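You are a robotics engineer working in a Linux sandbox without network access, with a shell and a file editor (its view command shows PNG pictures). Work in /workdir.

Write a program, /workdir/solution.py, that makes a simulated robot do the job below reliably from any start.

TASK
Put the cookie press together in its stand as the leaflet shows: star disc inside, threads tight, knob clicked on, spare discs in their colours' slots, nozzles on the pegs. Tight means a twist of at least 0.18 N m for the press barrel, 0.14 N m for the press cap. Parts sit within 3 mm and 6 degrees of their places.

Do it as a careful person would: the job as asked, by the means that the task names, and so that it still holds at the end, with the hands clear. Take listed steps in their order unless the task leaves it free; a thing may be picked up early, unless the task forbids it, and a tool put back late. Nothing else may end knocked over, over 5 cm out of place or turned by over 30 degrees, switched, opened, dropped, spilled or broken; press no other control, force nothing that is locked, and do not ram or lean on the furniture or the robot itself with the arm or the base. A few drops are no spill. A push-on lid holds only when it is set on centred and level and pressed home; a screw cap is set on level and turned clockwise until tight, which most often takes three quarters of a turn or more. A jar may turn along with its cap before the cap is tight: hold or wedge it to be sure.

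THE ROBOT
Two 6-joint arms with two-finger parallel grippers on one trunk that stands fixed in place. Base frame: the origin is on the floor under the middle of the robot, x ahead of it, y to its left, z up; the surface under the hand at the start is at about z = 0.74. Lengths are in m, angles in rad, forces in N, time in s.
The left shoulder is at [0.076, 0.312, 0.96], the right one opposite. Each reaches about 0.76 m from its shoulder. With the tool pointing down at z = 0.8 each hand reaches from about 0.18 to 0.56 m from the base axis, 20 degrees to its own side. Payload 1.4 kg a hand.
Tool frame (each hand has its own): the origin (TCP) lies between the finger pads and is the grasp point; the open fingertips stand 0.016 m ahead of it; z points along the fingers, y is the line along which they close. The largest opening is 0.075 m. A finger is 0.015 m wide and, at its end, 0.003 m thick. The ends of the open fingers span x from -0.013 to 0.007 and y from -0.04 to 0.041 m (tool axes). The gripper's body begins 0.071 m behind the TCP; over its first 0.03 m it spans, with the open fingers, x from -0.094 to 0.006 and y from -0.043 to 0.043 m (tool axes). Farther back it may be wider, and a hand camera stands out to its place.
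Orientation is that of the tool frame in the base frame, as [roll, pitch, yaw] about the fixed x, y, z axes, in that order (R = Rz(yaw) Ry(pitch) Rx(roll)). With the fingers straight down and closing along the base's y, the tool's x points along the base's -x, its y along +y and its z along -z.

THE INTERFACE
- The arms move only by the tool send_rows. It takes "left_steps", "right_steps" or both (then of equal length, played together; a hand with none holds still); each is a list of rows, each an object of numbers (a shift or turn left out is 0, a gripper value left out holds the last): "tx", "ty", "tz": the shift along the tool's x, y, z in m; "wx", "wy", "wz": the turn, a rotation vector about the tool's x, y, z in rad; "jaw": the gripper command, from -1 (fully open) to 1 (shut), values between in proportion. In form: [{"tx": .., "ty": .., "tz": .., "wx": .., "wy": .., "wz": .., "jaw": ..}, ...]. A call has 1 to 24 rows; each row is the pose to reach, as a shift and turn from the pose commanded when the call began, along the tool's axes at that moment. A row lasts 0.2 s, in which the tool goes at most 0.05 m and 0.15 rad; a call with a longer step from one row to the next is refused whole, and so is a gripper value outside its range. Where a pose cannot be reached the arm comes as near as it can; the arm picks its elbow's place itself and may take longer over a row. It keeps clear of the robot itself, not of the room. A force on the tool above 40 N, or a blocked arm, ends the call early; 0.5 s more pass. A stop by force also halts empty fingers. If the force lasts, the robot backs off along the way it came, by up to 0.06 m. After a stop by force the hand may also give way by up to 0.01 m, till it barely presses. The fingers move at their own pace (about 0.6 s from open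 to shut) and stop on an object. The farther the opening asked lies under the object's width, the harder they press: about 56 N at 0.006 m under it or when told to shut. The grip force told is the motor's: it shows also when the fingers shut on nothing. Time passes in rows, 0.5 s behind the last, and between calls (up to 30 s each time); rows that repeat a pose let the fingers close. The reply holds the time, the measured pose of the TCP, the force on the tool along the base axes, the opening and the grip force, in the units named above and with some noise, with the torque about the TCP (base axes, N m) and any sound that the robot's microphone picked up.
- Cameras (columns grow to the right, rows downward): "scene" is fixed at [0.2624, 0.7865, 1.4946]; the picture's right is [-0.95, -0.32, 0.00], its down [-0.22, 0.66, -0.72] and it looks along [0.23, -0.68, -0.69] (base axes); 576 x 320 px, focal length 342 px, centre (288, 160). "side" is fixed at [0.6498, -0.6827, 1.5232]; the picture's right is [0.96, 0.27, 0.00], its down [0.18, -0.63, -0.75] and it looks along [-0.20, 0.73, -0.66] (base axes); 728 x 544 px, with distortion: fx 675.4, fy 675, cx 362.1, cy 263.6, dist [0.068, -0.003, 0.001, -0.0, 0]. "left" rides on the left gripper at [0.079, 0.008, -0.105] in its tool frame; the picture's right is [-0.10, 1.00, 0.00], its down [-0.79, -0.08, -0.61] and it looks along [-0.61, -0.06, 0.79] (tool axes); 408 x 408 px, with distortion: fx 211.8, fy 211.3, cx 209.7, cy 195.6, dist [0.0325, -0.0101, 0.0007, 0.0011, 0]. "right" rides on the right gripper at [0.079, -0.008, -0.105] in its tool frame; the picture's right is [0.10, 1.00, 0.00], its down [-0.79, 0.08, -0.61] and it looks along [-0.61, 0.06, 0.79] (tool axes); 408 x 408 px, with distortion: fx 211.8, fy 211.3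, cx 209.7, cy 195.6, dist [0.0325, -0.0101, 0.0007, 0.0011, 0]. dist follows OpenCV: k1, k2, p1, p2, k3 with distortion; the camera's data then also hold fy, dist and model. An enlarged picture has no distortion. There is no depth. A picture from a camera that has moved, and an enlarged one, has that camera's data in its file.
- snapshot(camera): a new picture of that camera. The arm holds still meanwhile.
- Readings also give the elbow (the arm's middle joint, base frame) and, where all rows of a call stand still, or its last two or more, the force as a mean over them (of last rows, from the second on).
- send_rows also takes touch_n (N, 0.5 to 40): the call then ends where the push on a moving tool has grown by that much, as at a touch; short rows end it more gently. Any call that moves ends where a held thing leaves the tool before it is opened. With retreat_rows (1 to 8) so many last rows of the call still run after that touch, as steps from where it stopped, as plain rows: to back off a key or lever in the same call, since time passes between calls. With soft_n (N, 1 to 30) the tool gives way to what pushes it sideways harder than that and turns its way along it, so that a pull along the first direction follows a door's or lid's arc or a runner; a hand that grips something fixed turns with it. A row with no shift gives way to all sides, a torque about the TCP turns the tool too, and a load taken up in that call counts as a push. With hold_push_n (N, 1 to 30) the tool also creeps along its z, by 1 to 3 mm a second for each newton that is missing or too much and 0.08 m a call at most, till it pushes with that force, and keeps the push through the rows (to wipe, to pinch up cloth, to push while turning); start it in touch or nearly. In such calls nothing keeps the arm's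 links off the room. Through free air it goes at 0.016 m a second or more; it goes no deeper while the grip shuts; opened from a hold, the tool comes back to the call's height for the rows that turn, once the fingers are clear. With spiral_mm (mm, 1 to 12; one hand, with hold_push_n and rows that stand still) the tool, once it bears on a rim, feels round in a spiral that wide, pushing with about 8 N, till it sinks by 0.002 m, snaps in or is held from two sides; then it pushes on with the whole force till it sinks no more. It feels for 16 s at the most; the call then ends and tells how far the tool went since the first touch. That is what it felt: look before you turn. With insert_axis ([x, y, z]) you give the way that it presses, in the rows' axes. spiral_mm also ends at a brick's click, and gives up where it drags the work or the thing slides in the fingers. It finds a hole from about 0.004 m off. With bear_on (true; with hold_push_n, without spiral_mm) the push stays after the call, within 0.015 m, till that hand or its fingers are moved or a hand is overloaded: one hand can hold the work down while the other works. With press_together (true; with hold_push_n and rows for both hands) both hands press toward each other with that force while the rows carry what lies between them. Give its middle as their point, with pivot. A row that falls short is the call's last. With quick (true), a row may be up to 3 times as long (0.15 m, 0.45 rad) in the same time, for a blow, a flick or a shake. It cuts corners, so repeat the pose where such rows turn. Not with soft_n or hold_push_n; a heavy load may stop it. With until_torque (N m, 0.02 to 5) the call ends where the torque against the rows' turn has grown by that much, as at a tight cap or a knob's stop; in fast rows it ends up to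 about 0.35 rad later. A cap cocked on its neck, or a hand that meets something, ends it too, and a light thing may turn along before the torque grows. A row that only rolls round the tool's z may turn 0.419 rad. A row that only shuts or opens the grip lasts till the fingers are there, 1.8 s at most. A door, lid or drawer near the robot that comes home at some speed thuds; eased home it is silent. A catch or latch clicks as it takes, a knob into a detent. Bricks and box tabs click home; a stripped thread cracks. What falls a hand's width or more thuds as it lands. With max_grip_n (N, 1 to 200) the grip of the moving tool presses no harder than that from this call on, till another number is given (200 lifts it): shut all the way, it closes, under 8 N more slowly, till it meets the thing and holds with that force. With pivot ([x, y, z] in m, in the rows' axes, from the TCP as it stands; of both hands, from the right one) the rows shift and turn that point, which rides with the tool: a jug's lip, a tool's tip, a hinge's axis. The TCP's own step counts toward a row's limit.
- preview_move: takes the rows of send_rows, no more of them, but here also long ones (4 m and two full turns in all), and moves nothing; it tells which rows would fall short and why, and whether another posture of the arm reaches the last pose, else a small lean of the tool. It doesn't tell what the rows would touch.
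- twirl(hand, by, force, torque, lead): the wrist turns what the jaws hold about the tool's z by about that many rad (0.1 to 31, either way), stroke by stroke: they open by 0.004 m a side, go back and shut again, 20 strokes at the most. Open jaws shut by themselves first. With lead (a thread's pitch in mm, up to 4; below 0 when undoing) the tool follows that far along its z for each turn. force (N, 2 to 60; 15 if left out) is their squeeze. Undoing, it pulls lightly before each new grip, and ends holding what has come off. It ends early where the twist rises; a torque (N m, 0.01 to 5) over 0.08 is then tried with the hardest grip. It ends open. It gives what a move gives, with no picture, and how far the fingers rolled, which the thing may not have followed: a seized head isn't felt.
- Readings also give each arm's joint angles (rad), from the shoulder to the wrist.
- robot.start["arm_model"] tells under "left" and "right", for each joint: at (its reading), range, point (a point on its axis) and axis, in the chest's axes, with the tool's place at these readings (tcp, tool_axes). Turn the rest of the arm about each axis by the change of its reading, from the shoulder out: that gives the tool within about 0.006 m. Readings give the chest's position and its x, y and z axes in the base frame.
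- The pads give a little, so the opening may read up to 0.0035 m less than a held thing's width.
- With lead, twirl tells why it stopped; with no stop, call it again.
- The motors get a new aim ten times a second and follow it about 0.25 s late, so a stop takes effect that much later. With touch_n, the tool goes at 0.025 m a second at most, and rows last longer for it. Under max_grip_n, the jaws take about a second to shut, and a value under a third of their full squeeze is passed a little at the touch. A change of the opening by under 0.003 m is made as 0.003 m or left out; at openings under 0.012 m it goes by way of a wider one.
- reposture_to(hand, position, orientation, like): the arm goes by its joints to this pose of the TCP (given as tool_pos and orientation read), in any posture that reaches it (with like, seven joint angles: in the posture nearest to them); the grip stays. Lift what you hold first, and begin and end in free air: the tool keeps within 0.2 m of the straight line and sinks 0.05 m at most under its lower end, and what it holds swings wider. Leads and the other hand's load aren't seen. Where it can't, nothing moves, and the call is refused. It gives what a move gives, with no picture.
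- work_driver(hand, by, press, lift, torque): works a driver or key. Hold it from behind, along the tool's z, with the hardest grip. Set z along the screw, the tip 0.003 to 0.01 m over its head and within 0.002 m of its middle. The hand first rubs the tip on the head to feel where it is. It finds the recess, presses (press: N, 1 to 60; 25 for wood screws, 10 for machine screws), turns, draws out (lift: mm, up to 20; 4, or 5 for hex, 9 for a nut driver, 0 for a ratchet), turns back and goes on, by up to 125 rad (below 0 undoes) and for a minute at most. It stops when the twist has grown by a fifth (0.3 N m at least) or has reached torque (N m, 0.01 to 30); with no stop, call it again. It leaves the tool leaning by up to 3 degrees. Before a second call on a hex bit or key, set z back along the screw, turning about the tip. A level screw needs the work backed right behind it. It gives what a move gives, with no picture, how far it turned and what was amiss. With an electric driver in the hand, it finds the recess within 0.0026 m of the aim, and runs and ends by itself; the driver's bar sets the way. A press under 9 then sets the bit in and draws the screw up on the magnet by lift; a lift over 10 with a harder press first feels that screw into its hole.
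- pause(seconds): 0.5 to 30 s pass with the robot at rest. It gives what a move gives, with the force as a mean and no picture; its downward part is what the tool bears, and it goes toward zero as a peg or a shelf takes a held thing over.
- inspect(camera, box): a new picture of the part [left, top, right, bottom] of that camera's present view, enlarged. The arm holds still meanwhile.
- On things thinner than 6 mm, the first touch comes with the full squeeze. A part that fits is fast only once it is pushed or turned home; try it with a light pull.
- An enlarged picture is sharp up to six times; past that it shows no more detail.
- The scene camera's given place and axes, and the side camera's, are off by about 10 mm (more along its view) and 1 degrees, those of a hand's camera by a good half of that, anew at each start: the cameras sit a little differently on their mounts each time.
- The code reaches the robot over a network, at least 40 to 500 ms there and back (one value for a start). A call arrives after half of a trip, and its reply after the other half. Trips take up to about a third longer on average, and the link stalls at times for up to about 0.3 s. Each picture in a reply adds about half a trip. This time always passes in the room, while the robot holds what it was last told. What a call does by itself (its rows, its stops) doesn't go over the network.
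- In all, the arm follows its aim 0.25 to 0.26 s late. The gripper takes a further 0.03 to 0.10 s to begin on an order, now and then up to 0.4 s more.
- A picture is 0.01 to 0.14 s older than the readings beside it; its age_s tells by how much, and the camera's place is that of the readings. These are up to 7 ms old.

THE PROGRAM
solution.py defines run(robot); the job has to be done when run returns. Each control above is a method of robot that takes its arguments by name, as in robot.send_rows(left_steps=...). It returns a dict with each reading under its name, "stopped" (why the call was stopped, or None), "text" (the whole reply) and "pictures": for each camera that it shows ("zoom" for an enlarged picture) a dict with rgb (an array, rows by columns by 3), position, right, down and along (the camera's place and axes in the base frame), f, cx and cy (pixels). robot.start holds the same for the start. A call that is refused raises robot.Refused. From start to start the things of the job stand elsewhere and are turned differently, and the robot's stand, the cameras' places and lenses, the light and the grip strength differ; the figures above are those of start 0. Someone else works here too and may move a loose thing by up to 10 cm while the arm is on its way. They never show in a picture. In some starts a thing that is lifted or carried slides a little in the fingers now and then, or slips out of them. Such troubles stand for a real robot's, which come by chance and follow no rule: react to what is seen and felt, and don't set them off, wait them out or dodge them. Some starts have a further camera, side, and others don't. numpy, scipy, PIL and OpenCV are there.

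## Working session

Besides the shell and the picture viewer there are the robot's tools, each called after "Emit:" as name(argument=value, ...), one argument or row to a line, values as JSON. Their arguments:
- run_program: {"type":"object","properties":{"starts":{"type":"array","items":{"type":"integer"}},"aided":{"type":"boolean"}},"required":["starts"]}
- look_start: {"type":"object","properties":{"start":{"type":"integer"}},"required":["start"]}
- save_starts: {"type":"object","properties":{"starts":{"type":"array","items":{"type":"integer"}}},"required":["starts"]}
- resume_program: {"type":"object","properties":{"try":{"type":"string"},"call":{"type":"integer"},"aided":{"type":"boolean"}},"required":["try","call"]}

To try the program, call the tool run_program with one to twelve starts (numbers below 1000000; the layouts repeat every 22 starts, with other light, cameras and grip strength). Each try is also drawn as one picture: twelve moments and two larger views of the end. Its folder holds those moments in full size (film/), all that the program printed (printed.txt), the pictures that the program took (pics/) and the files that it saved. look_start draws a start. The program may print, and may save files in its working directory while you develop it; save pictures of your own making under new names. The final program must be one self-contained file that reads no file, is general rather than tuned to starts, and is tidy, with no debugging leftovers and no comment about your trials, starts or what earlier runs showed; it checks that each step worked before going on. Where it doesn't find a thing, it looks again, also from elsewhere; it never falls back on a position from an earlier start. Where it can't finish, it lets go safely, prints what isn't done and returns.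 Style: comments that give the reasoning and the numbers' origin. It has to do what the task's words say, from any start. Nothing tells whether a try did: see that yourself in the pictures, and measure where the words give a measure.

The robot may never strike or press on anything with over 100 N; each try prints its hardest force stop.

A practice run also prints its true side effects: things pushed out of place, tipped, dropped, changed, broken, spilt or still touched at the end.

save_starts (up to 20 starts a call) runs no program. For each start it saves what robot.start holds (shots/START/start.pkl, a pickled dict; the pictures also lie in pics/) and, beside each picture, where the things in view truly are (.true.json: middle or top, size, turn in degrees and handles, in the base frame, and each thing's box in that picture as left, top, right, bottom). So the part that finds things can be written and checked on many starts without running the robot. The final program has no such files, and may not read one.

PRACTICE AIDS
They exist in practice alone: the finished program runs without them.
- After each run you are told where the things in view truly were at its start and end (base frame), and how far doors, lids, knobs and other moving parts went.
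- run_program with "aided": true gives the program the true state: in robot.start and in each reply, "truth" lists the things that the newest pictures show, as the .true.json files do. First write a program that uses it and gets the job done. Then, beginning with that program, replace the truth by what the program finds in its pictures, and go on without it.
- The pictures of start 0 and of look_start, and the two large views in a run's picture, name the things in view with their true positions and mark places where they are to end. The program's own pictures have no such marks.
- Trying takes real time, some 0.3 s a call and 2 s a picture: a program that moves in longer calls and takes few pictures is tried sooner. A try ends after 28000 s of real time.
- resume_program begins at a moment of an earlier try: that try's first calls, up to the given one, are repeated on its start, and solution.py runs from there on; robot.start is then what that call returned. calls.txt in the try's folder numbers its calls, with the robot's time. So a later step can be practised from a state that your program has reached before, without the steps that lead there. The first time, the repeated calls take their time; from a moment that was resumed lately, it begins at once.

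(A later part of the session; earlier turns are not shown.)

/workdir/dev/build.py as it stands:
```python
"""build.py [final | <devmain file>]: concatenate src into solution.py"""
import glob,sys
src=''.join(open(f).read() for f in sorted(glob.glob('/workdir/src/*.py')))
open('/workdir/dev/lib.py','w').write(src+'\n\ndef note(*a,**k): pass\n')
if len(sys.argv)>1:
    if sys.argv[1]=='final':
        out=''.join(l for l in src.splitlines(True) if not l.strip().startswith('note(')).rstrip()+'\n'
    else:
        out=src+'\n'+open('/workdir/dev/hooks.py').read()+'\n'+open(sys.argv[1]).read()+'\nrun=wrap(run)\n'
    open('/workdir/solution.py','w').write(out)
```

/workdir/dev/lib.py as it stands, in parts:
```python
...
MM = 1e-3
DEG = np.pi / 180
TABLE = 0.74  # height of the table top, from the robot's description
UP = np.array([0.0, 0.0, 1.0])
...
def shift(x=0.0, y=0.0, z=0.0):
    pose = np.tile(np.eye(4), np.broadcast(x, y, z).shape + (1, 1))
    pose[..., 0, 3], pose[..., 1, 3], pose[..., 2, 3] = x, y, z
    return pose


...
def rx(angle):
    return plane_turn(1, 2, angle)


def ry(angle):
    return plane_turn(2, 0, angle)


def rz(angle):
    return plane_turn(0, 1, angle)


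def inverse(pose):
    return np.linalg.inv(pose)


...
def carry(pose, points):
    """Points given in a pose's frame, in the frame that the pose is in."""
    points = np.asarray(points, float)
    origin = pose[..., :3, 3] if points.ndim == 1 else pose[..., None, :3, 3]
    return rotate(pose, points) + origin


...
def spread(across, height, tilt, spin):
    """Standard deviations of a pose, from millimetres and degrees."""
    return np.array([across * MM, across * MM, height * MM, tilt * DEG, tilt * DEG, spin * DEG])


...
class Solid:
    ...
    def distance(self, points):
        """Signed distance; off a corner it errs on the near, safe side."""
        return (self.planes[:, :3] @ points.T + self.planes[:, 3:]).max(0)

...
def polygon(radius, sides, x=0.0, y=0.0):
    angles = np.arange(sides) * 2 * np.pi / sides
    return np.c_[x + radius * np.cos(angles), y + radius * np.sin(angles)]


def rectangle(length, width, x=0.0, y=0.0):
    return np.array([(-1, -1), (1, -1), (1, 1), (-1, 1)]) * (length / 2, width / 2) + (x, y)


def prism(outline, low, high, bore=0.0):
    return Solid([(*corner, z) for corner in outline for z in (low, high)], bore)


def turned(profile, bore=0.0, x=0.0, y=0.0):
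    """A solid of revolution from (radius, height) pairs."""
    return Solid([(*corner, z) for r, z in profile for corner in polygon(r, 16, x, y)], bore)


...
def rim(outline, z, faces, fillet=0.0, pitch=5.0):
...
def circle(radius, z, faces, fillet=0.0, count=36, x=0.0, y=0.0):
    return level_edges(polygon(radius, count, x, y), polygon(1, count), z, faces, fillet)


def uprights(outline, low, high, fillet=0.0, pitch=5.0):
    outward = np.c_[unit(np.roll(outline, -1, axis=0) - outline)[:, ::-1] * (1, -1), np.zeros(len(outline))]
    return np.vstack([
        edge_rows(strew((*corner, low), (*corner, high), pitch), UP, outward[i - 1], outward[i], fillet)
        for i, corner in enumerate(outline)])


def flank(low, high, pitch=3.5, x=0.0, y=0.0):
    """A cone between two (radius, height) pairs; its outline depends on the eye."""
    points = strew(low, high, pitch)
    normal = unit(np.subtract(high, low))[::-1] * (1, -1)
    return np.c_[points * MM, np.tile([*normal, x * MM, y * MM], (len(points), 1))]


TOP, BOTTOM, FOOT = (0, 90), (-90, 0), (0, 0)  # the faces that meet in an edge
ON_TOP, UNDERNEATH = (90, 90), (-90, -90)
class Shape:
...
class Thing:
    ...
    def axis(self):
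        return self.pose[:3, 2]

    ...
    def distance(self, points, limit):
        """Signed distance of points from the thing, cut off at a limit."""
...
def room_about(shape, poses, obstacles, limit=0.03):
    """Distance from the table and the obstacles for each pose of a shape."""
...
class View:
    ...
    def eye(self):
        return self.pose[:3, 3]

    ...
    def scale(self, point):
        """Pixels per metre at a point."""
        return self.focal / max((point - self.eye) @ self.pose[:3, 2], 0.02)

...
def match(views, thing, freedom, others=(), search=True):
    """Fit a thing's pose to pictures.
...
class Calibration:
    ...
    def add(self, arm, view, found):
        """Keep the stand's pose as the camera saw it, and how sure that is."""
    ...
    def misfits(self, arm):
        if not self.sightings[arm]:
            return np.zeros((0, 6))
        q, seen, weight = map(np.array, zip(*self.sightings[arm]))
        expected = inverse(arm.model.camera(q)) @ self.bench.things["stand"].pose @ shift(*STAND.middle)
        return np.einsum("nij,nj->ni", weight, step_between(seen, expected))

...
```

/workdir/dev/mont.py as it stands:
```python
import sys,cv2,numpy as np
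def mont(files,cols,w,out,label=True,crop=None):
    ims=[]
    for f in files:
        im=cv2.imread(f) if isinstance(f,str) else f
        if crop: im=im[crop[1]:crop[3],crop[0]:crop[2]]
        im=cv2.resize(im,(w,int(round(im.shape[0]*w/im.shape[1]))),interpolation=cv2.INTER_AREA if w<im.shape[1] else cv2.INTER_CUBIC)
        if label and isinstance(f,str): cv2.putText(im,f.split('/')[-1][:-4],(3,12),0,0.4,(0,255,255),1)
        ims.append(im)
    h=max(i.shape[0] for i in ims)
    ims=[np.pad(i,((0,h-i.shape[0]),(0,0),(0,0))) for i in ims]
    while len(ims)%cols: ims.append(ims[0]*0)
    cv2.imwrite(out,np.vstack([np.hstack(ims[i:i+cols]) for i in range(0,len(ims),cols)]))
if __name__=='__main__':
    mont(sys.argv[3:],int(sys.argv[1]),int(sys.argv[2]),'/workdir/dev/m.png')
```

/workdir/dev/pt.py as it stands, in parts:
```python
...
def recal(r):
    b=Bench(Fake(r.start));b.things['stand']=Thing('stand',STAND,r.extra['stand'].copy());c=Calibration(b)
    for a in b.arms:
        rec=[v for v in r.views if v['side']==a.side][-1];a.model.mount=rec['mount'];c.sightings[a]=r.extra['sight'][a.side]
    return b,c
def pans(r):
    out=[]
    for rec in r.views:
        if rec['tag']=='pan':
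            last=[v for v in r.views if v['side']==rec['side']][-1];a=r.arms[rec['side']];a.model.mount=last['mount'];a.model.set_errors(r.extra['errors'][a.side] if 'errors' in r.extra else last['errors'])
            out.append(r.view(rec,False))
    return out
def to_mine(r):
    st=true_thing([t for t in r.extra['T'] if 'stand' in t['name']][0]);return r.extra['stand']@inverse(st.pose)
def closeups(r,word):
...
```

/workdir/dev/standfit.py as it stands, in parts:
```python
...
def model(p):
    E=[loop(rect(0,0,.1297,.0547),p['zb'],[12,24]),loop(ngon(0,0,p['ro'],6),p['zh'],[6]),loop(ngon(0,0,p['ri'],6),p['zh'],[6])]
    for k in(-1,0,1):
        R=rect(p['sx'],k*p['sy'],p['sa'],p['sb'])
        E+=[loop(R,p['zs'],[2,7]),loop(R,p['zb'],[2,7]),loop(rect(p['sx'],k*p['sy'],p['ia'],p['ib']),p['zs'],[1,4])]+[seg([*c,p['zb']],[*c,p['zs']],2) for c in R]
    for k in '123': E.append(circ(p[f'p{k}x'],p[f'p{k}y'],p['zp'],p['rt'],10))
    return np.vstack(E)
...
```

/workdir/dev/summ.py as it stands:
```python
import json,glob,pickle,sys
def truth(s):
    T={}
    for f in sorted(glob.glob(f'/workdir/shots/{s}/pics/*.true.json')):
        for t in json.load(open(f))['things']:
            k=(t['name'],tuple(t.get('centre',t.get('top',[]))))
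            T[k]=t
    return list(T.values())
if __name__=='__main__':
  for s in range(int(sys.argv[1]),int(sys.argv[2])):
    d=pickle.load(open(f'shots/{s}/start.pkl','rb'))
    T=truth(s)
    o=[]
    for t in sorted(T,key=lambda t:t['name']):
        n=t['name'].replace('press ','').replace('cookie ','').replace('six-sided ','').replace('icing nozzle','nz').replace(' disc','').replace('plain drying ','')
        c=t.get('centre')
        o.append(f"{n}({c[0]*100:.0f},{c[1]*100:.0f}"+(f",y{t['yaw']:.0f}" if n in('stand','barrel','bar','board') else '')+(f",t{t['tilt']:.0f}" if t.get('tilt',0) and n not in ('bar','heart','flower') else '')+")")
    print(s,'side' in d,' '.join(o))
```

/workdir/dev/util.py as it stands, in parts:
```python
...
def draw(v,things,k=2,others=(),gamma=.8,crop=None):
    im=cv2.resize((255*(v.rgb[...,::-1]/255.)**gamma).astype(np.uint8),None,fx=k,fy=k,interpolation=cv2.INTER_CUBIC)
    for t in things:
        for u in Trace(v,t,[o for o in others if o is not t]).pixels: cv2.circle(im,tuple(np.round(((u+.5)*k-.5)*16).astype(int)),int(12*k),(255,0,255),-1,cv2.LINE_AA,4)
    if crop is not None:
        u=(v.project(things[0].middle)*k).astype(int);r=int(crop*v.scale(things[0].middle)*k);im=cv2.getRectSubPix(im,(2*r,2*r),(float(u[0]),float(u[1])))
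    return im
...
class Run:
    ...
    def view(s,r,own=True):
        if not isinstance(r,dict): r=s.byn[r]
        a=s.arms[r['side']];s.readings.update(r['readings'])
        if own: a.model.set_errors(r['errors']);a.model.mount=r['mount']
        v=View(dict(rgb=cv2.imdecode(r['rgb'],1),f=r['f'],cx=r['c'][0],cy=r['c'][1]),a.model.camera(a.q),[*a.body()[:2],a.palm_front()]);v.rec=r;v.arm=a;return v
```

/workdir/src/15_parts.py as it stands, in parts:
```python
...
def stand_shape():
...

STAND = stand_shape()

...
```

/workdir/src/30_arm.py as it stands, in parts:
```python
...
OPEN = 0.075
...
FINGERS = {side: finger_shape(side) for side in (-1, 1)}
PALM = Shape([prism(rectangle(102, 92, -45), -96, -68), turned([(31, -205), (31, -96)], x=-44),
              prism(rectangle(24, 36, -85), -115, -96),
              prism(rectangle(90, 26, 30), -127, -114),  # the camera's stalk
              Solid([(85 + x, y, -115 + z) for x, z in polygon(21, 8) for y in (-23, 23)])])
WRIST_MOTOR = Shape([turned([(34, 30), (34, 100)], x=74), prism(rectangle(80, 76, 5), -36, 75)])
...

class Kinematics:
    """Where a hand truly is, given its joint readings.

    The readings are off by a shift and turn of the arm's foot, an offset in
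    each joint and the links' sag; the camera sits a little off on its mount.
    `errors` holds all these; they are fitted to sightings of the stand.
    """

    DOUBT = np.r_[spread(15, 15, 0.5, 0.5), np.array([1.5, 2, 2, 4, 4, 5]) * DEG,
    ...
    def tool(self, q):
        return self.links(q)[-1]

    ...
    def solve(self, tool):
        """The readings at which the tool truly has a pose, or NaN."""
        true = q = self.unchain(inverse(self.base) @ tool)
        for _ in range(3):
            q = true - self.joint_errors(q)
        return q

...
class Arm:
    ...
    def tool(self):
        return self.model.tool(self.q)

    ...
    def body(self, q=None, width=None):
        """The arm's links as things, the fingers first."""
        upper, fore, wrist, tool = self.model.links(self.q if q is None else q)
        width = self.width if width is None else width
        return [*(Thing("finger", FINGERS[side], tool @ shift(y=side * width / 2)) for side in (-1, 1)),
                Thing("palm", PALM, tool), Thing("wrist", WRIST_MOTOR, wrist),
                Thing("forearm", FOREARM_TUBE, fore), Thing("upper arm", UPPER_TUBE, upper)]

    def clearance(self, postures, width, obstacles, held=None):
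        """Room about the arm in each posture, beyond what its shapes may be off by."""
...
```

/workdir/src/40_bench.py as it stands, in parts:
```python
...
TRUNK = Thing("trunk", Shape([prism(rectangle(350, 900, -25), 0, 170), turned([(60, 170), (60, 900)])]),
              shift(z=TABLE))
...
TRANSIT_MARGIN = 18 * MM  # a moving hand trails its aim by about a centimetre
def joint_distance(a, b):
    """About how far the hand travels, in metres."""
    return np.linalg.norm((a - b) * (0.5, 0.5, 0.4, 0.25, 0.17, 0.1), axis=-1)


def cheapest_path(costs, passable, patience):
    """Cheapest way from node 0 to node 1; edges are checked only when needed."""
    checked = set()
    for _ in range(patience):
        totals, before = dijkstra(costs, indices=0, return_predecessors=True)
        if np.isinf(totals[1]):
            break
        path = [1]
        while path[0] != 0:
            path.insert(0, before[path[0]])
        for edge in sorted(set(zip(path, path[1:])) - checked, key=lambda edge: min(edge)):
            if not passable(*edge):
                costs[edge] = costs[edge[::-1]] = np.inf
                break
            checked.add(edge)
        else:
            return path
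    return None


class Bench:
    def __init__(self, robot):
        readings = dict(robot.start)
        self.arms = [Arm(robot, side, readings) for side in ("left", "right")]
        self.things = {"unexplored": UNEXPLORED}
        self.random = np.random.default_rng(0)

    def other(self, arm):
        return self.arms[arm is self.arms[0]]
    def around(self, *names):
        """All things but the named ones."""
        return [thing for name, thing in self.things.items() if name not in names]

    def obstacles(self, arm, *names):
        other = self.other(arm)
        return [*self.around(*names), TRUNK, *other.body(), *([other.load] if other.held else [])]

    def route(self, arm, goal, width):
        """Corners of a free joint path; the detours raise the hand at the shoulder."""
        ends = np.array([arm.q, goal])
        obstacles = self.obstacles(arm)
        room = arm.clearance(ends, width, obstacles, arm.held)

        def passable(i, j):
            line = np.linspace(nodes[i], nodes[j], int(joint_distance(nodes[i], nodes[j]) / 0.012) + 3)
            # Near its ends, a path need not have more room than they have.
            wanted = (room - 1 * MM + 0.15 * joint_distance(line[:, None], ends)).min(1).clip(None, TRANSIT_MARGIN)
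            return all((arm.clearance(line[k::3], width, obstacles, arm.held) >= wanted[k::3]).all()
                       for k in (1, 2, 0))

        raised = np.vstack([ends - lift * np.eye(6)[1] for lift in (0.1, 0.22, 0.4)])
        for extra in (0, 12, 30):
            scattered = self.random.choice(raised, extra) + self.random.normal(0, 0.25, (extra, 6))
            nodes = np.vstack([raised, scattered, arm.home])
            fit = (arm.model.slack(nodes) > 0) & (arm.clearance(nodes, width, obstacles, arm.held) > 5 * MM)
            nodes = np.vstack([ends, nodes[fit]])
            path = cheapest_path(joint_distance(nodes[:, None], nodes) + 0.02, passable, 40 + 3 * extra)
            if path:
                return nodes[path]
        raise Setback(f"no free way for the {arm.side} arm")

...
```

View /workdir/dev/m.png

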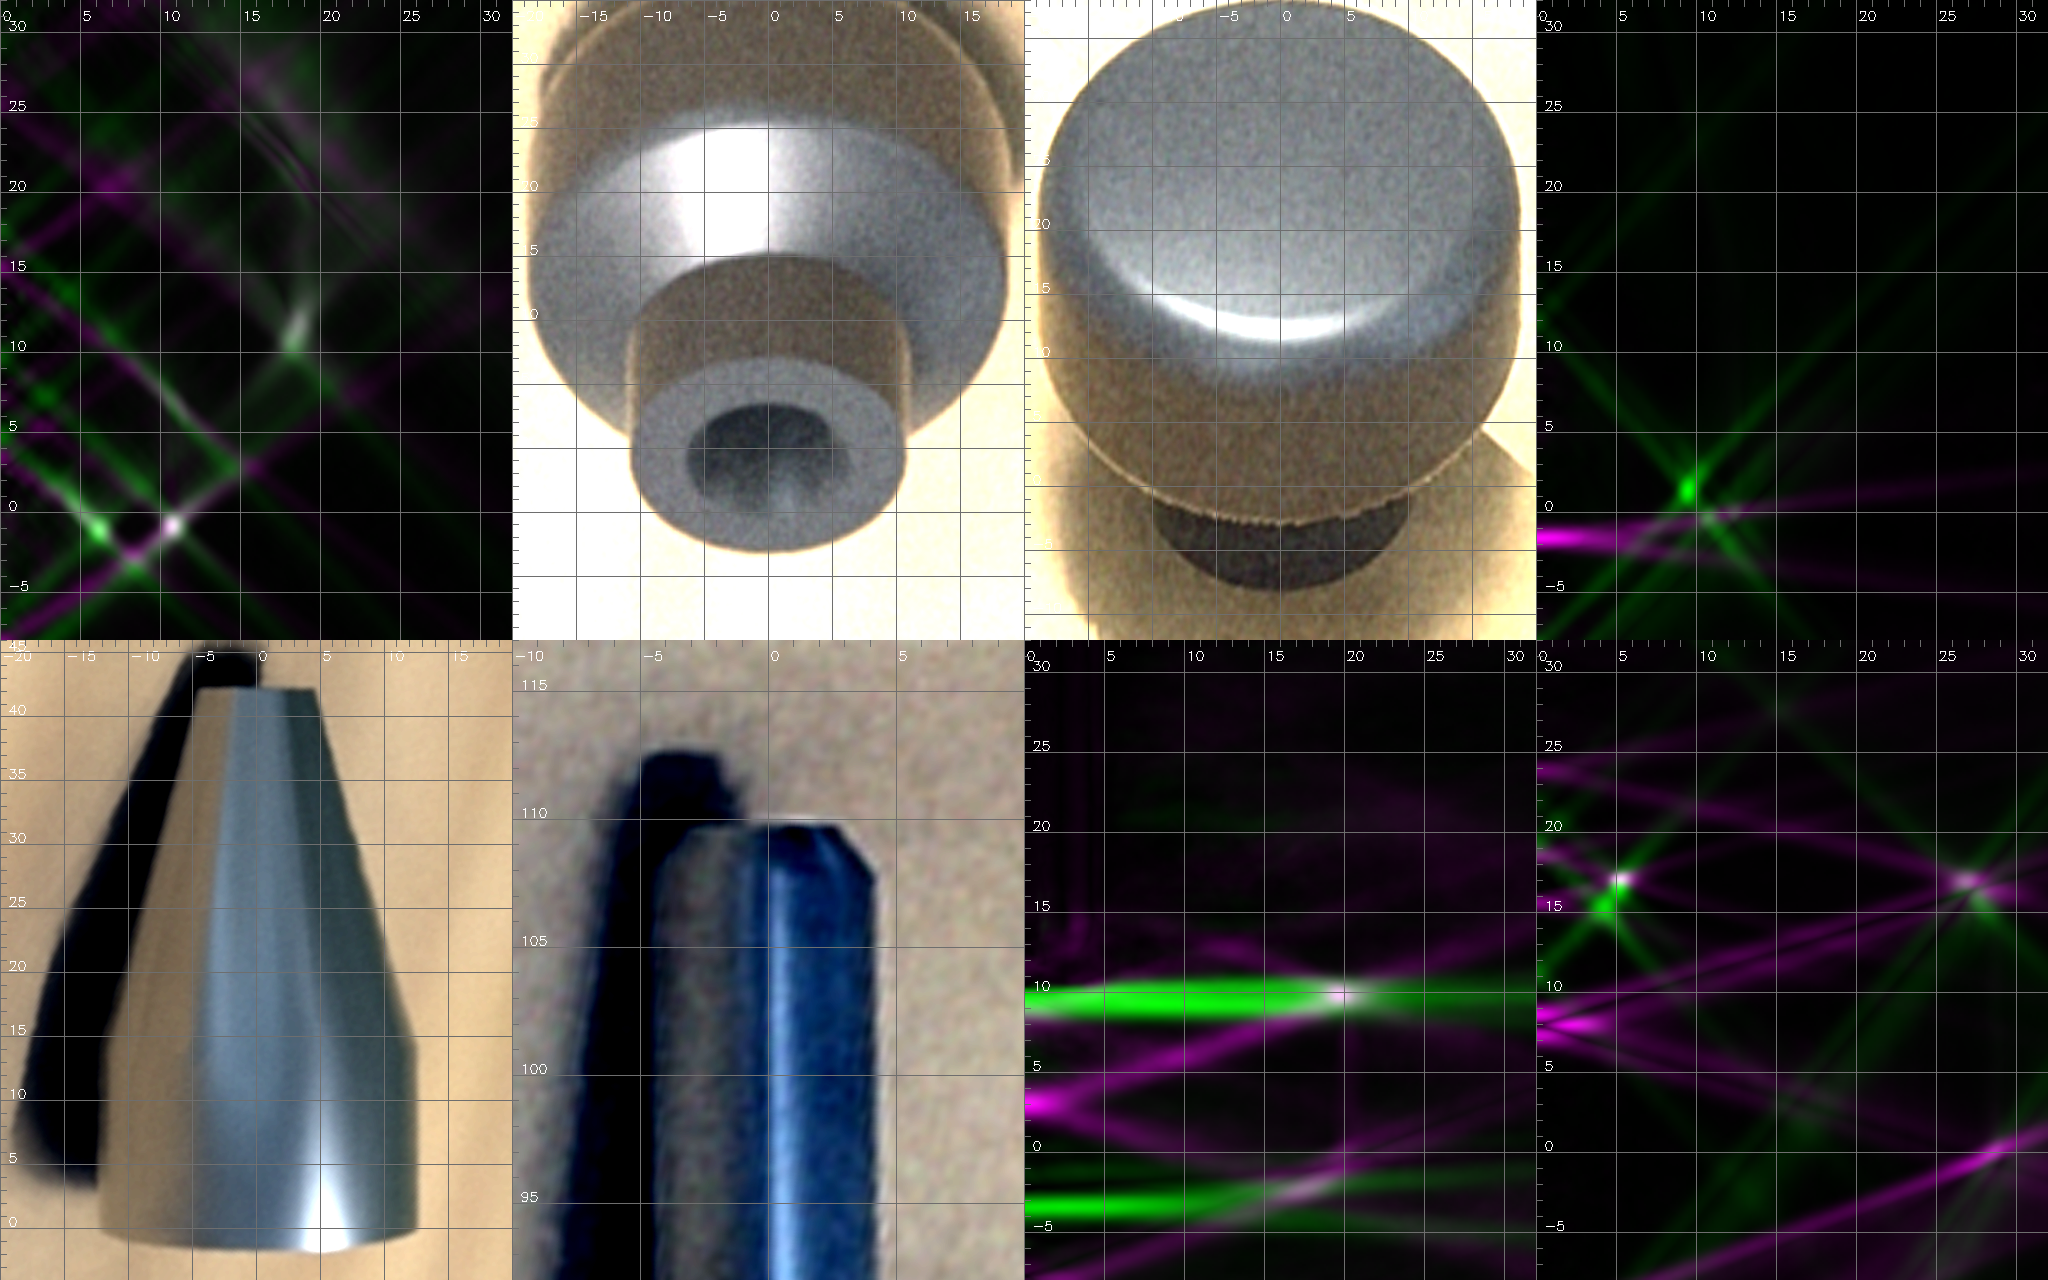

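```bash
cd /workdir && python3 - <<'E'
p='src/15_parts.py';s=open(p).read()
s=s[:s.index('STAND = stand_shape()')]+'''def board_shape(slotted):
    """A drying board; the slotted one has three disc holders and a trivet."""
    slab = rectangle(210, 210)
    solids, edges = [prism(slab, 0, 10)], [rim(slab, 10, TOP, 1, 10), rim(slab, 0.5, FOOT, pitch=20)]
    for y in (-20, 20, 60) if slotted else ():
        holder = rectangle(55.6, 10.4, 55, y)
        solids.append(prism(holder, 8, 24))
        edges += [rim(holder, 24, TOP, pitch=10), rim(holder, 10, FOOT, pitch=10)]
    return Shape(solids + slotted * [turned([(18, 8), (18, 19.5)], x=58, y=-70)], edges)


STAND = stand_shape()
PLAIN_BOARD, SLOTTED_BOARD = board_shape(False), board_shape(True)
HEXAGON = polygon(33.5, 6)
RING = Shape([prism(HEXAGON, 3, 20, bore=26.6), prism(HEXAGON, 0, 4, bore=19.3)],
             [rim(HEXAGON, 20, TOP, 0.5), rim(HEXAGON, 0, BOTTOM, 0.5), uprights(HEXAGON, 0, 20, 2.1),
              circle(26.6, 20, ON_TOP), circle(19.3, 3.5, ON_TOP, count=24), circle(19.3, 0, UNDERNEATH)])
DISC = Shape([turned([(23.5, 0), (23.5, 2)])],
             [circle(23.5, 2, TOP, 0.4, count=48), circle(23.5, 0, BOTTOM, 0.4, count=48)])
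NOZZLE = Shape([turned([(12.5, 0), (12.5, 14), (4.5, 42)])],
               [circle(12.5, 0, BOTTOM, count=24), circle(12.5, 14, (0, 16), 3, count=24),
                circle(3.2, 42, ON_TOP, count=8), circle(9.8, 0.5, UNDERNEATH, count=18)],
               [flank((12.5, 0), (12.5, 14)), flank((12.5, 14), (4.5, 42))])
BARREL = Shape([turned([(24, 0), (24, 85)], bore=21.3)],
               [circle(23.3, 85, TOP), circle(23.3, 0, BOTTOM), circle(21.3, 85, ON_TOP), circle(21.3, 0, UNDERNEATH),
                *(circle(23.7, z, FOOT, count=24) for z in (4.5, 9, 76, 80.5))],
               [flank((24, 8), (24, 77), 5)])
PLUNGER = Shape([turned([(18.5, 0), (20.5, 2), (20.5, 12)]), turned([(4.5, 10), (4.5, 110), (2.8, 112.5)])],
                [circle(20.4, 12, TOP, 0.5), circle(20.5, 2, (-45, 0)), circle(18.5, 0, (-90, -45), count=18),
                 circle(2.9, 112.5, (35, 90), count=8), circle(4.5, 110, (0, 35), count=10)],
                [flank((20.5, 2), (20.5, 12)), flank((4.5, 12), (4.5, 110))])
CAP = Shape([turned([(29, 0), (29, 15), (27, 17)])],
            [circle(27, 17, (45, 90)), circle(28.7, 15.3, (0, 45)), circle(28.7, 0, BOTTOM),
             circle(5.25, 17, ON_TOP, count=16), circle(26, 0, UNDERNEATH)],
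            [flank((28.7, 0), (28.7, 15.3))])
KNOB = Shape([turned([(11, 8), (19, 13), (19, 22.5), (18, 25), (15.5, 26)]), turned([(11, 0), (11, 10)])],
             [circle(19, 26, TOP, 3.5), circle(19, 13, (-58, 0), 2.1), circle(11, 0, BOTTOM, count=20),
              circle(6.3, 0, UNDERNEATH, count=10)],
             [flank((19, 14), (19, 22.5)), flank((11, 0), (11, 8))])

'''
open(p,'w').write(s)
E
cd dev; cat > t11.py <<'E'
from pt import *
np.set_printoptions(precision=1)
r=Run((16,7));closeups(r,'');r=Run((16,13));closeups(r,'plunger')
ims=[]
for s in (5,13):
    r=Run((16,s));M=to_mine(r);V=pans(r)
    B=[Thing('b',SLOTTED_BOARD if 'slot' in t['name'] else PLAIN_BOARD,M@shift(*t['centre'][:2],TABLE)@rz(t['yaw']*DEG)) for t in r.extra['T'] if 'board' in t['name']]
    ms=[match(V,b,spread(4,1,.2,1)) for b in B];print([m.score for m in ms])
    ims+=[draw(v,[m.thing for m in ms],2) for v in (V[0],V[3])]
mont(ims,2,1000,'m.png')
E
python3 t11.py
```

```text
7 six-sided press ring 0 0.68 [0.82, 0.91] [1.6 4.  1.1] [ 2.  -0.9 -0.2]
7 press plunger 0 0.83 [0.79, 0.89] [ 1.2 -0.5  1.4] [ 0.5  0.2 -0.3]
7 icing nozzle 106 0.7 [0.88, 0.77] [1.  5.1 2.4] [ 0.1 -1.5 -0.5]
7 press barrel 90 0.69 [0.79, 0.75] [2.5 5.1 1.2] [1.3 0.5 0. ]
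7 press cap 0 0.77 [0.83, 0.77] [4.4 4.1 1.6] [ 0.5 -0.2  0.3]
7 press knob 180 0.73 [0.73, 0.78] [-0.4  0.1  2.9] [-0.6 -0.1 -0.1]
13 press plunger 99 0.76 [0.79, 0.75] [-1.4 -2.3  1.2] [ 0.2  0.6 -0.1]
[np.float64(0.5321450833018124), np.float64(0.5897874463156745)]
[np.float64(0.5803420424729774), np.float64(0.5284695938859079)]
```

View /workdir/dev/m.png

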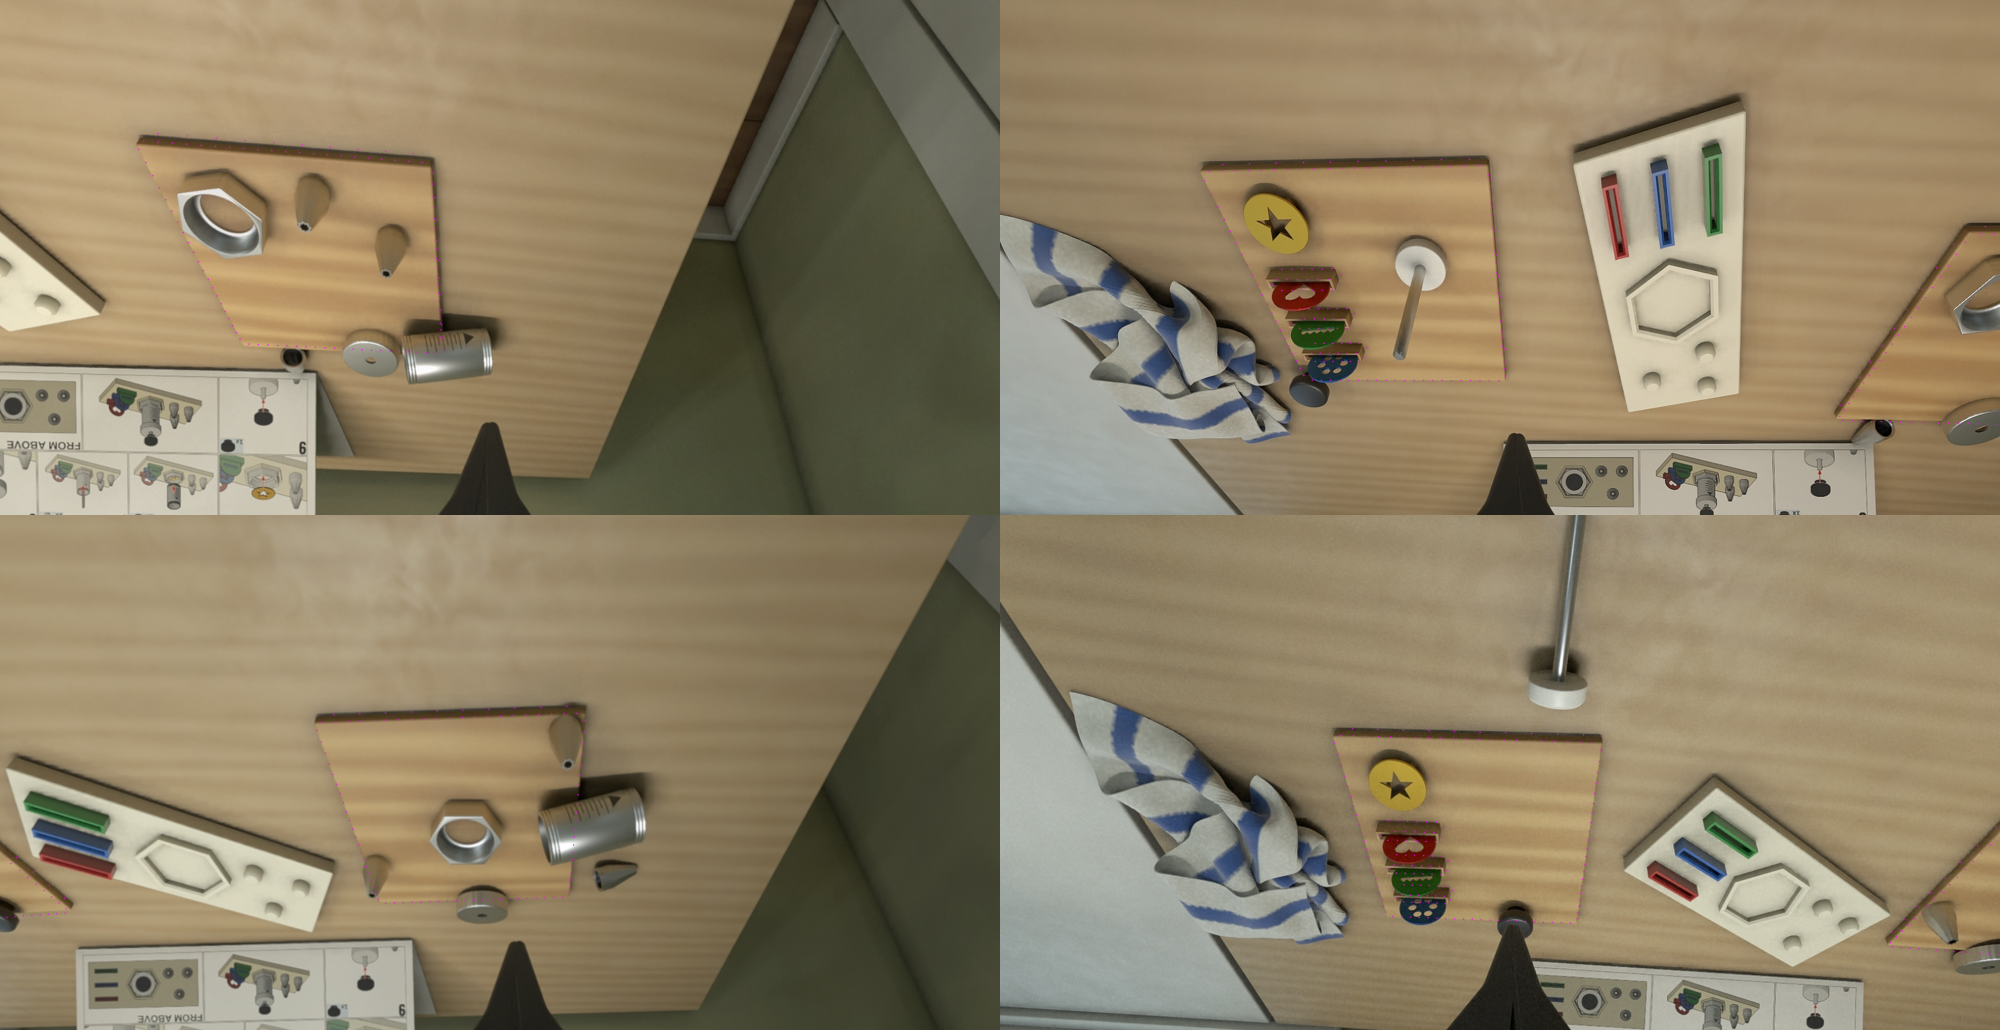

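```bash
cd /workdir && cat > src/60_planner.py <<'E'
# --------------------------------------------------------------------------
# Planning. Most places can be reached only with a leaning hand, and a part
# may lie the wrong way round. So the way of a part is searched for among all
# its grips, with stops on the table and passes from hand to hand.
# Costs are in units of one such change of grip.
# --------------------------------------------------------------------------

PLAY = 11 * MM  # how much wider than a part the fingers open
STANDOFF = shift(z=-40 * MM)  # a hand comes and goes along its fingers


@dataclass(eq=False)
class Grip:
    tool: np.ndarray  # in the part's frame
    width: float
    cost: float = 0.0

    @property
    def opening(self):
        return min(self.width + PLAY, OPEN)


def side_grips(width, height, depth, cost=0.0, leans=(-180, 180)):
    """Grips across the axis; the pads touch `depth` ahead of the TCP, the tips are at 16."""
    return [Grip(shift(z=height * MM) @ ry(np.pi - lean * DEG) @ shift(z=-depth * MM), width * MM, cost)
            for lean in np.arange(*leans, 7.5)]


def end_grip(length, depth, cost=0.0):
    """A grip along the axis, which lies `depth` ahead of the TCP."""
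    return Grip(shift(z=length * MM / 2) @ rx(np.pi / 2) @ shift(z=-depth * MM), length * MM, cost)


@dataclass(eq=False)
class Kind:
    shape: Shape
    grips: list
    squeeze: float
    steady: tuple  # tilts at which it may be set down on the table
    sides: int = 36
    reversible: bool = False

    @cached_property
    def turns(self):
        """The turns that leave the part as it is."""
        spins = rz(np.arange(self.sides) * 2 * np.pi / self.sides)
        flip = shift(*self.shape.middle) @ rx(np.pi) @ shift(*-self.shape.middle)
        return np.vstack([spins, spins @ flip]) if self.reversible else spins


FACE_GRIP = end_grip(2, 23)
SPARE = Kind(DISC, [FACE_GRIP, *side_grips(47, 1, 11, 0.3, (-90, 90))], 20, (), reversible=True)
NOZZLES = ["first nozzle", "second nozzle", "third nozzle"]
KINDS = {
    "red disc": SPARE, "green disc": SPARE, "blue disc": SPARE,
    **dict.fromkeys(NOZZLES, Kind(NOZZLE, [*side_grips(25, 13, 10), *side_grips(25, 12, 14, 0.5),
                                           end_grip(42, 12, 1.5)], 15, (0, 106))),
    "ring": Kind(RING, side_grips(58, 19, 10, 0, (-90, 90)) + side_grips(58, 7, 10, 0, (90, 270)), 25, (0,), 6),
    "star disc": Kind(DISC, [FACE_GRIP, *side_grips(47, 1, 11.5)], 15, ()),
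    "barrel": Kind(BARREL, side_grips(48, 62, 3) + side_grips(48, 42, 6, 0.1), 30, (0, 90)),
    "plunger": Kind(PLUNGER, side_grips(9, 100, 7) + side_grips(9, 55, 10), 30, (0, 99)),
    "cap": Kind(CAP, side_grips(58, 12, 9, 0, (-90, 90)) + side_grips(58, 5, 9, 0, (90, 270)), 25, (0,)),
    "knob": Kind(KNOB, side_grips(38, 18, 5) + side_grips(38, 16, 11, 0.3), 25, (0,)),
}


def resting(shape, tilt):
    """The pose of a tilted shape that lies on z = 0 with its middle over the origin."""
    pose = ry(tilt * DEG) @ shift(*-shape.middle)
    return shift(z=-carry(pose, shape.corners)[:, 2].min()) @ pose


def stances(arm, tools, opening, obstacles):
    """Postures for some tool poses, and their costs for want of reach and room."""
    there, before, above = (arm.model.solve(poses) for poses in (tools, tools @ STANDOFF, shift(z=0.03) @ tools))
    slack = np.min([arm.model.slack(q) for q in (there, before, above)], axis=0)
    room = np.full(len(tools), -1.0)
    fit = slack > 0.03
    for q in (there, before):
        if fit.any():
            room[fit] = np.minimum(np.abs(room[fit]) if q is there else room[fit],
                                   arm.clearance(q[fit], opening, obstacles))
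            fit &= room > -2 * MM
    costs = ((0.25 - slack) / 0.2).clip(0) ** 2 + ((4 * MM - room) / (3.5 * MM)).clip(0) ** 2
    # Among equals, take the one with the most to spare.
    costs += 0.1 * (1 - slack.clip(0, 1)) + 0.1 * np.abs(tools[:, 2, 1])
    return there, np.where(fit, costs, np.inf)


@dataclass(eq=False)
class Hold:
    arm: Arm
    grip: Grip


class Planner:
    def __init__(self, bench):
        self.bench = bench

    def stance(self, hold, thing, nearby=0.0):
        """The best posture in which to hold a thing where it is, and its cost."""
        tools = thing.pose @ KINDS[thing.name].turns @ hold.grip.tool
        postures, costs = stances(hold.arm, tools, hold.grip.opening, [*self.bench.around(thing.name), thing, TRUNK])
        best = np.argmin(costs + nearby * np.nan_to_num(joint_distance(postures, hold.arm.q)))
        return postures[best], costs[best]

    @cached_property
    def offers(self):
        """For each arm, easy postures with the hand in the free air between the arms."""
        random, count = self.bench.random, 30000
        tools = shift(*random.uniform((0.3, -0.15, TABLE + 0.14), (0.5, 0.15, TABLE + 0.3), (count, 3)).T)
        tools[:, :3, :3] = Rotation.random(count, random).as_matrix()
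        postures = {arm: arm.model.solve(tools) for arm in self.bench.arms}
        return {arm: q[arm.model.slack(q) > 0.2] for arm, q in postures.items()}

    def meeting(self, name, giver, taker):
        """Postures of both arms for passing a part, or None."""
        part = Thing(name, KINDS[name].shape, shift(z=2))
        hand = [part, *(link for width in (giver.grip.width, giver.grip.opening)
                        for link in hand_at(part.pose @ giver.grip.tool, width))]
        grips = KINDS[name].turns @ taker.grip.tool
        room = np.min([room_about(link.shape, part.pose @ grips @ link.pose, hand)
                       + (width == taker.grip.width) * PLAY / 2
                       for width in (taker.grip.width, taker.grip.opening) for link in hand_at(np.eye(4), width)], 0)
        apart = np.min([room_about(link.shape, part.pose @ grips @ link.pose, hand[1:])
                        for link in hand_at(np.eye(4), taker.grip.width)], axis=0)
        grips = grips[(room > 3 * MM) & (apart > max(5 * MM, apart.max() - 2 * MM))][:6]
        if not len(grips):
            return None
        offers = self.offers[giver.arm]
        tools = giver.arm.model.tool(offers)[:, None] @ inverse(giver.grip.tool) @ grips
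        postures = np.stack([taker.arm.model.solve(tools @ back) for back in (np.eye(4), STANDOFF)], axis=2)
        slack = np.minimum(taker.arm.model.slack(postures).min(2), giver.arm.model.slack(offers)[:, None])
        things = [*self.bench.around(name), TRUNK]
        for i, j in zip(*np.unravel_index(np.argsort(-slack, axis=None)[:12], slack.shape)):
            links = giver.arm.body(offers[i])[3:]
            if (slack[i, j] > 0.15 and giver.arm.clearance(offers[i:i + 1], OPEN, things) > TRANSIT_MARGIN
                    and taker.arm.clearance(postures[i, j], OPEN, things + links).min() > TRANSIT_MARGIN):
                return offers[i], postures[i, j, 0]
        return None

    def stops(self, name):
        """The part set down on the barest spots before each arm and between them."""
        kind, stops = KINDS[name], []
        for side in (0.22, 0, -0.22):
            spots = np.array([(x, side + y, TABLE) for x in np.arange(0.27, 0.45, 0.015)
                              for y in np.arange(-0.09, 0.1, 0.015)])
            room = np.min([thing.distance(spots + 5 * MM * UP, 0.1) for thing in self.bench.around(name)], axis=0)
            best = np.argmax(room - 0.2 * np.hypot(spots[:, 0] - 0.4 + 0.05 * (side == 0), spots[:, 1] - side))
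            for tilt in kind.steady if room[best] > kind.shape.radius else ():
                stops += [Thing(name, kind.shape, shift(*spots[best]) @ rz(turn * DEG) @ resting(kind.shape, tilt))
                          for turn in range(0, 360, 45 if tilt else 360)]
        return stops

    def plan(self, start, seat):
        """The holds and stops that bring a part from a place, or out of a hold, to its seat."""
        kind = KINDS[seat.name]
        holds = [Hold(arm, grip) for arm in self.bench.arms for grip in kind.grips]
        nodes = [start, seat, *holds, *self.stops(seat.name)]
        held = [i for i, node in enumerate(nodes) if isinstance(node, Hold)]
        tools = np.array([kind.turns @ nodes[i].grip.tool for i in held])
        left = np.array([nodes[i].arm is self.bench.arms[0] for i in held])

        # First guess the costs, without the obstacles. Hands meet best from opposite sides.
        costs = np.full((len(nodes), len(nodes)), np.inf)
        facing = np.einsum("ik,jnk->ijn", tools[:, 0, :3, 2], tools[:, :, :3, 2]).min(2)
        costs[np.ix_(held, held)] = np.where((left[:, None] != left) & (facing < 0.2), 1.7 + 0.4 * facing, np.inf)
        for i in set(range(len(nodes))) - set(held):
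            for arm, own in zip(self.bench.arms, (left, ~left)):
                guesses = stances(arm, (nodes[i].pose @ tools[own]).reshape(-1, 4, 4), PLAY, [])[1]
                costs[i, np.compress(own, held)] = guesses.reshape(own.sum(), -1).min(1)
        costs = np.minimum(costs, costs.T)
        # A part that is laid on its side may roll, so standing it up is better.
        fees = np.array([node.grip.cost if isinstance(node, Hold) else 1.4 - 0.4 * node.axis[2] for node in nodes])
        fees[1] = 0

        def true_cost(i, j):
            if i in held and j in held:
                return fees[j] + costs[i, j] if self.meeting(seat.name, nodes[i], nodes[j]) else np.inf
            return fees[j] + self.stance(*(nodes[k] for k in sorted((i, j), key=lambda k: k not in held)))[1]

        path, cost = cheapest_path(costs + fees, true_cost, 500)
        return [nodes[i] for i in path[1:]], cost


E
python3 - <<'E'
p='src/60_planner.py';s=open(p).read()
s=s.replace('''    room = np.full(len(tools), -1.0)
    fit = slack > 0.03
    for q in (there, before):
        if fit.any():
            room[fit] = np.minimum(np.abs(room[fit]) if q is there else room[fit],
                                   arm.clearance(q[fit], opening, obstacles))
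''','''    room, fit = np.ones(len(tools)), slack > 0.03
    for q in (there, before):
        if fit.any():
            room[fit] = np.minimum(room[fit], arm.clearance(q[fit], opening, obstacles))
''')
s=s.replace('''        room = np.min([room_about(link.shape, part.pose @ grips @ link.pose, hand)
                       + (width == taker.grip.width) * PLAY / 2
                       for width in (taker.grip.width, taker.grip.opening) for link in hand_at(np.eye(4), width)], 0)
        apart = np.min([room_about(link.shape, part.pose @ grips @ link.pose, hand[1:])
                        for link in hand_at(np.eye(4), taker.grip.width)], axis=0)
''','''        room, apart = (np.min([room_about(link.shape, part.pose @ grips @ link.pose, things)
                               for link in hand_at(np.eye(4), width)], axis=0)
                       for width, things in ((taker.grip.opening, hand), (taker.grip.width, hand[1:])))
''')
open(p,'w').write(s)
p='src/40_bench.py';s=open(p).read()
a=s.index('def cheapest_path');b=s.index('class Bench')
s=s[:a]+'''def cheapest_path(costs, true_cost, patience):
    """Cheapest way from node 0 to node 1 and its cost; the guessed costs are checked only as needed."""
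    checked = set()
    for _ in range(patience):
        totals, before = dijkstra(costs, indices=0, return_predecessors=True)
        if np.isinf(totals[1]):
            break
        path = [1]
        while path[0] != 0:
            path.insert(0, before[path[0]])
        for edge in sorted(set(zip(path, path[1:])) - checked, key=min):
            guess, costs[edge] = costs[edge], true_cost(*edge)
            checked.add(edge)
            if costs[edge] > guess + 0.02:
                break
        else:
            return path, totals[1]
    return [], np.inf


'''+s[b:]
s=s.replace('''        def passable(i, j):
            line = np.linspace(nodes[i], nodes[j], int(joint_distance(nodes[i], nodes[j]) / 0.012) + 3)
''','''        def true_cost(i, j):
            line = np.linspace(nodes[i], nodes[j], int(lengths[i, j] / 0.012) + 2)
''').replace('''            return all((arm.clearance(line[k::3], width, obstacles, arm.held) >= wanted[k::3]).all()
                       for k in (1, 2, 0))
''','''            free = all((arm.clearance(line[k::3], width, obstacles, arm.held) >= wanted[k::3]).all()
                       for k in (1, 2, 0))
            return lengths[i, j] if free else np.inf
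''').replace('''            path = cheapest_path(joint_distance(nodes[:, None], nodes) + 0.02, passable, 40 + 3 * extra)
''','''            lengths = joint_distance(nodes[:, None], nodes) + 0.02
            path, _ = cheapest_path(lengths.copy(), true_cost, 40 + 3 * extra)
''')
open(p,'w').write(s)
p='src/30_arm.py';s=open(p).read()
s=s.replace('''        width = self.width if width is None else width
        return [*(Thing("finger", FINGERS[side], tool @ shift(y=side * width / 2)) for side in (-1, 1)),
                Thing("palm", PALM, tool), Thing("wrist", WRIST_MOTOR, wrist),
''','''        return [*hand_at(tool, self.width if width is None else width), Thing("wrist", WRIST_MOTOR, wrist),
''').replace('''class Kinematics:''','''def hand_at(tool, width):
    return [*(Thing("finger", FINGERS[side], tool @ shift(y=side * width / 2)) for side in (-1, 1)),
            Thing("palm", PALM, tool)]


class Kinematics:''')
open(p,'w').write(s)
E
cat > dev/world.py <<'E'
"""truth -> things (development only); exec'd with the library in scope"""
import sys;sys.path.insert(0,'/workdir/dev')
from summ import truth as saved_truth
import json as _json,glob as _glob,os as _os
NAMES={'six-sided press ring':'ring','star disc':'star disc','heart disc':'red disc','flower disc':'blue disc','bar disc':'green disc','press plunger':'plunger','press barrel':'barrel','press cap':'cap','press knob':'knob'}
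def true_things(T):
    out={};nz=list(NOZZLES)
    for t in T:
        n=t['name']
        if 'stand' in n: out['stand']=Thing('stand',STAND,shift(*t['centre'][:2],TABLE)@rz(t['yaw']*DEG))
        elif 'board' in n: n=n.replace('drying ','');out[n]=Thing(n,SLOTTED_BOARD if 'slot' in n else PLAIN_BOARD,shift(*t['centre'][:2],TABLE)@rz(t['yaw']*DEG))
        elif 'towel' in n: out['towel']=Thing('towel',Shape([prism(np.array([(-156,-89),(-131,-28),(-3,55),(110,60),(119,-80)]),0,55)]),shift(*t['centre'][:2],TABLE))
        elif 'nozzle' in n or n in NAMES:
            n=nz.pop(0) if 'nozzle' in n else NAMES[n];s=KINDS[n].shape
            out[n]=Thing(n,s,shift(*t['centre'])@rz(t['yaw']*DEG)@rx(t['tilt']*DEG)@shift(*-s.middle))
    return out
E
cat > dev/t12.py <<'E'
from pt import *
exec(open('world.py').read())
for s in range(22):
    print(s,[(t['name'].split()[-1][:3],int(t['yaw']),t['tilt']) for t in truth(s) if 5<t.get('tilt',0) and 'disc' not in t['name']],[n for n in KINDS if n not in true_things(truth(s))],end=' | ')
for k in [(16,3),(16,5),(16,7),(16,13)]:
    r=Run(k)
    for w in ('barrel','nozzle'):
        for vs,ths in closeups(r,w): print('  axis',np.arctan2(ths[0].axis[1],ths[0].axis[0])//DEG)
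E
cd dev; python3 t12.py
```

```text
0 [('bar', -144, 90)] [] | 1 [('bar', 36, 90)] [] | 2 [('bar', 163, 90)] [] | 3 [('plu', 106, 99), ('noz', 128, 106), ('bar', -130, 90), ('cap', -164, 17)] [] | 4 [('noz', 91, 106), ('bar', -136, 90)] [] | 5 [('noz', -101, 106), ('bar', 88, 103)] [] | 6 [('plu', -88, 99), ('bar', -156, 90)] [] | 7 [('noz', 167, 106), ('bar', -165, 90), ('kno', 71, 180)] [] | 8 [('bar', -79, 90)] [] | 9 [('plu', -178, 99), ('bar', -121, 90)] [] | 10 [('bar', -116, 90)] [] | 11 [('bar', -89, 90)] [] | 12 [('noz', -48, 106), ('bar', 169, 90)] [] | 13 [('plu', 133, 99), ('noz', 43, 106), ('bar', 95, 102), ('cap', 130, 19)] [] | 14 [('noz', -75, 106), ('bar', -125, 90)] [] | 15 [('bar', -143, 90)] [] | 16 [('bar', -155, 90)] [] | 17 [('bar', -54, 90)] [] | 18 [('noz', 100, 106), ('bar', -121, 90)] [] | 19 [('bar', 114, 90)] [] | 20 [('bar', -94, 90)] [] | 21 [('bar', 167, 90), ('cap', -162, 17)] [] | 3 press barrel 90 0.57 [0.61, 0.69] [-4.999  3.004  1.759] [ 1.499 -1.32  -0.037]
  axis -41.0
3 icing nozzle 106 0.72 [0.79, 0.8] [-3.731  6.317  2.183] [0.63  1.148 0.235]
  axis -3.0
5 press barrel 103 0.55 [0.8, 0.69] [ 4.687 10.466  4.863] [-1.682  0.82  -1.435]
  axis 88.0
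5 icing nozzle 106 0.73 [0.8, 0.82] [12.629  8.239 -0.412] [0.361 0.541 0.169]
  axis -11.0
7 press barrel 90 0.69 [0.79, 0.75] [2.533 5.07  1.164] [1.261 0.469 0.04 ]
  axis -139.0
7 icing nozzle 106 0.7 [0.88, 0.77] [0.999 5.074 2.37 ] [ 0.067 -1.539 -0.507]
  axis 89.0
13 press barrel 102 0.59 [0.76, 0.68] [1.349 6.994 4.508] [-0.136  0.699 -1.048]
  axis 96.0
13 icing nozzle 106 0.74 [0.97, 0.78] [2.209 6.154 2.342] [-0.061 -1.751 -0.585]
  axis 93.0
```

```bash
cd /workdir/dev && cat > t12.py <<'E'
from pt import *
np.set_printoptions(precision=2)
# scale check through the kinematics
for k in [10,(16,3),(16,5),(16,7),(16,13)]:
    r=Run(k);o=[]
    for sc in (.98,.99,1,1.01):
        b,c=recal(r)
        for a in b.arms:
            S=[]
            for q,seen,w in c.sightings[a]: seen=seen.copy();seen[:3,3]*=sc;S.append((q,seen,w))
            c.sightings[a]=S
        c.fit();o.append(round(sum((c.misfits(a)**2).sum()+((a.model.errors/Kinematics.DOUBT)**2).sum() for a in b.arms)))
    print(k,o)
r=Run((16,7));st=Thing('stand',STAND,r.extra['stand']);ims=[]
V=[r.view(rec) for rec in r.views if rec['tag']=='cal'];V=V[4:11]+V[15:]
V.sort(key=lambda v:-v.scale(st.middle))
for v in V[:4]:
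    m=match([v],st,spread(4,4,1,1));ims.append(draw(v,[m.thing],3))
mont(ims,2,1000,'m.png')
E
sed -i 's/int(12\*k),/int(8*k),/' util.py; python3 t12.py
```

```text
10 [286, 164, 128, 179]
(16, 3) [262, 135, 95, 134]
(16, 5) [255, 141, 109, 156]
(16, 7) [319, 176, 118, 138]
(16, 13) [330, 166, 105, 133]
```

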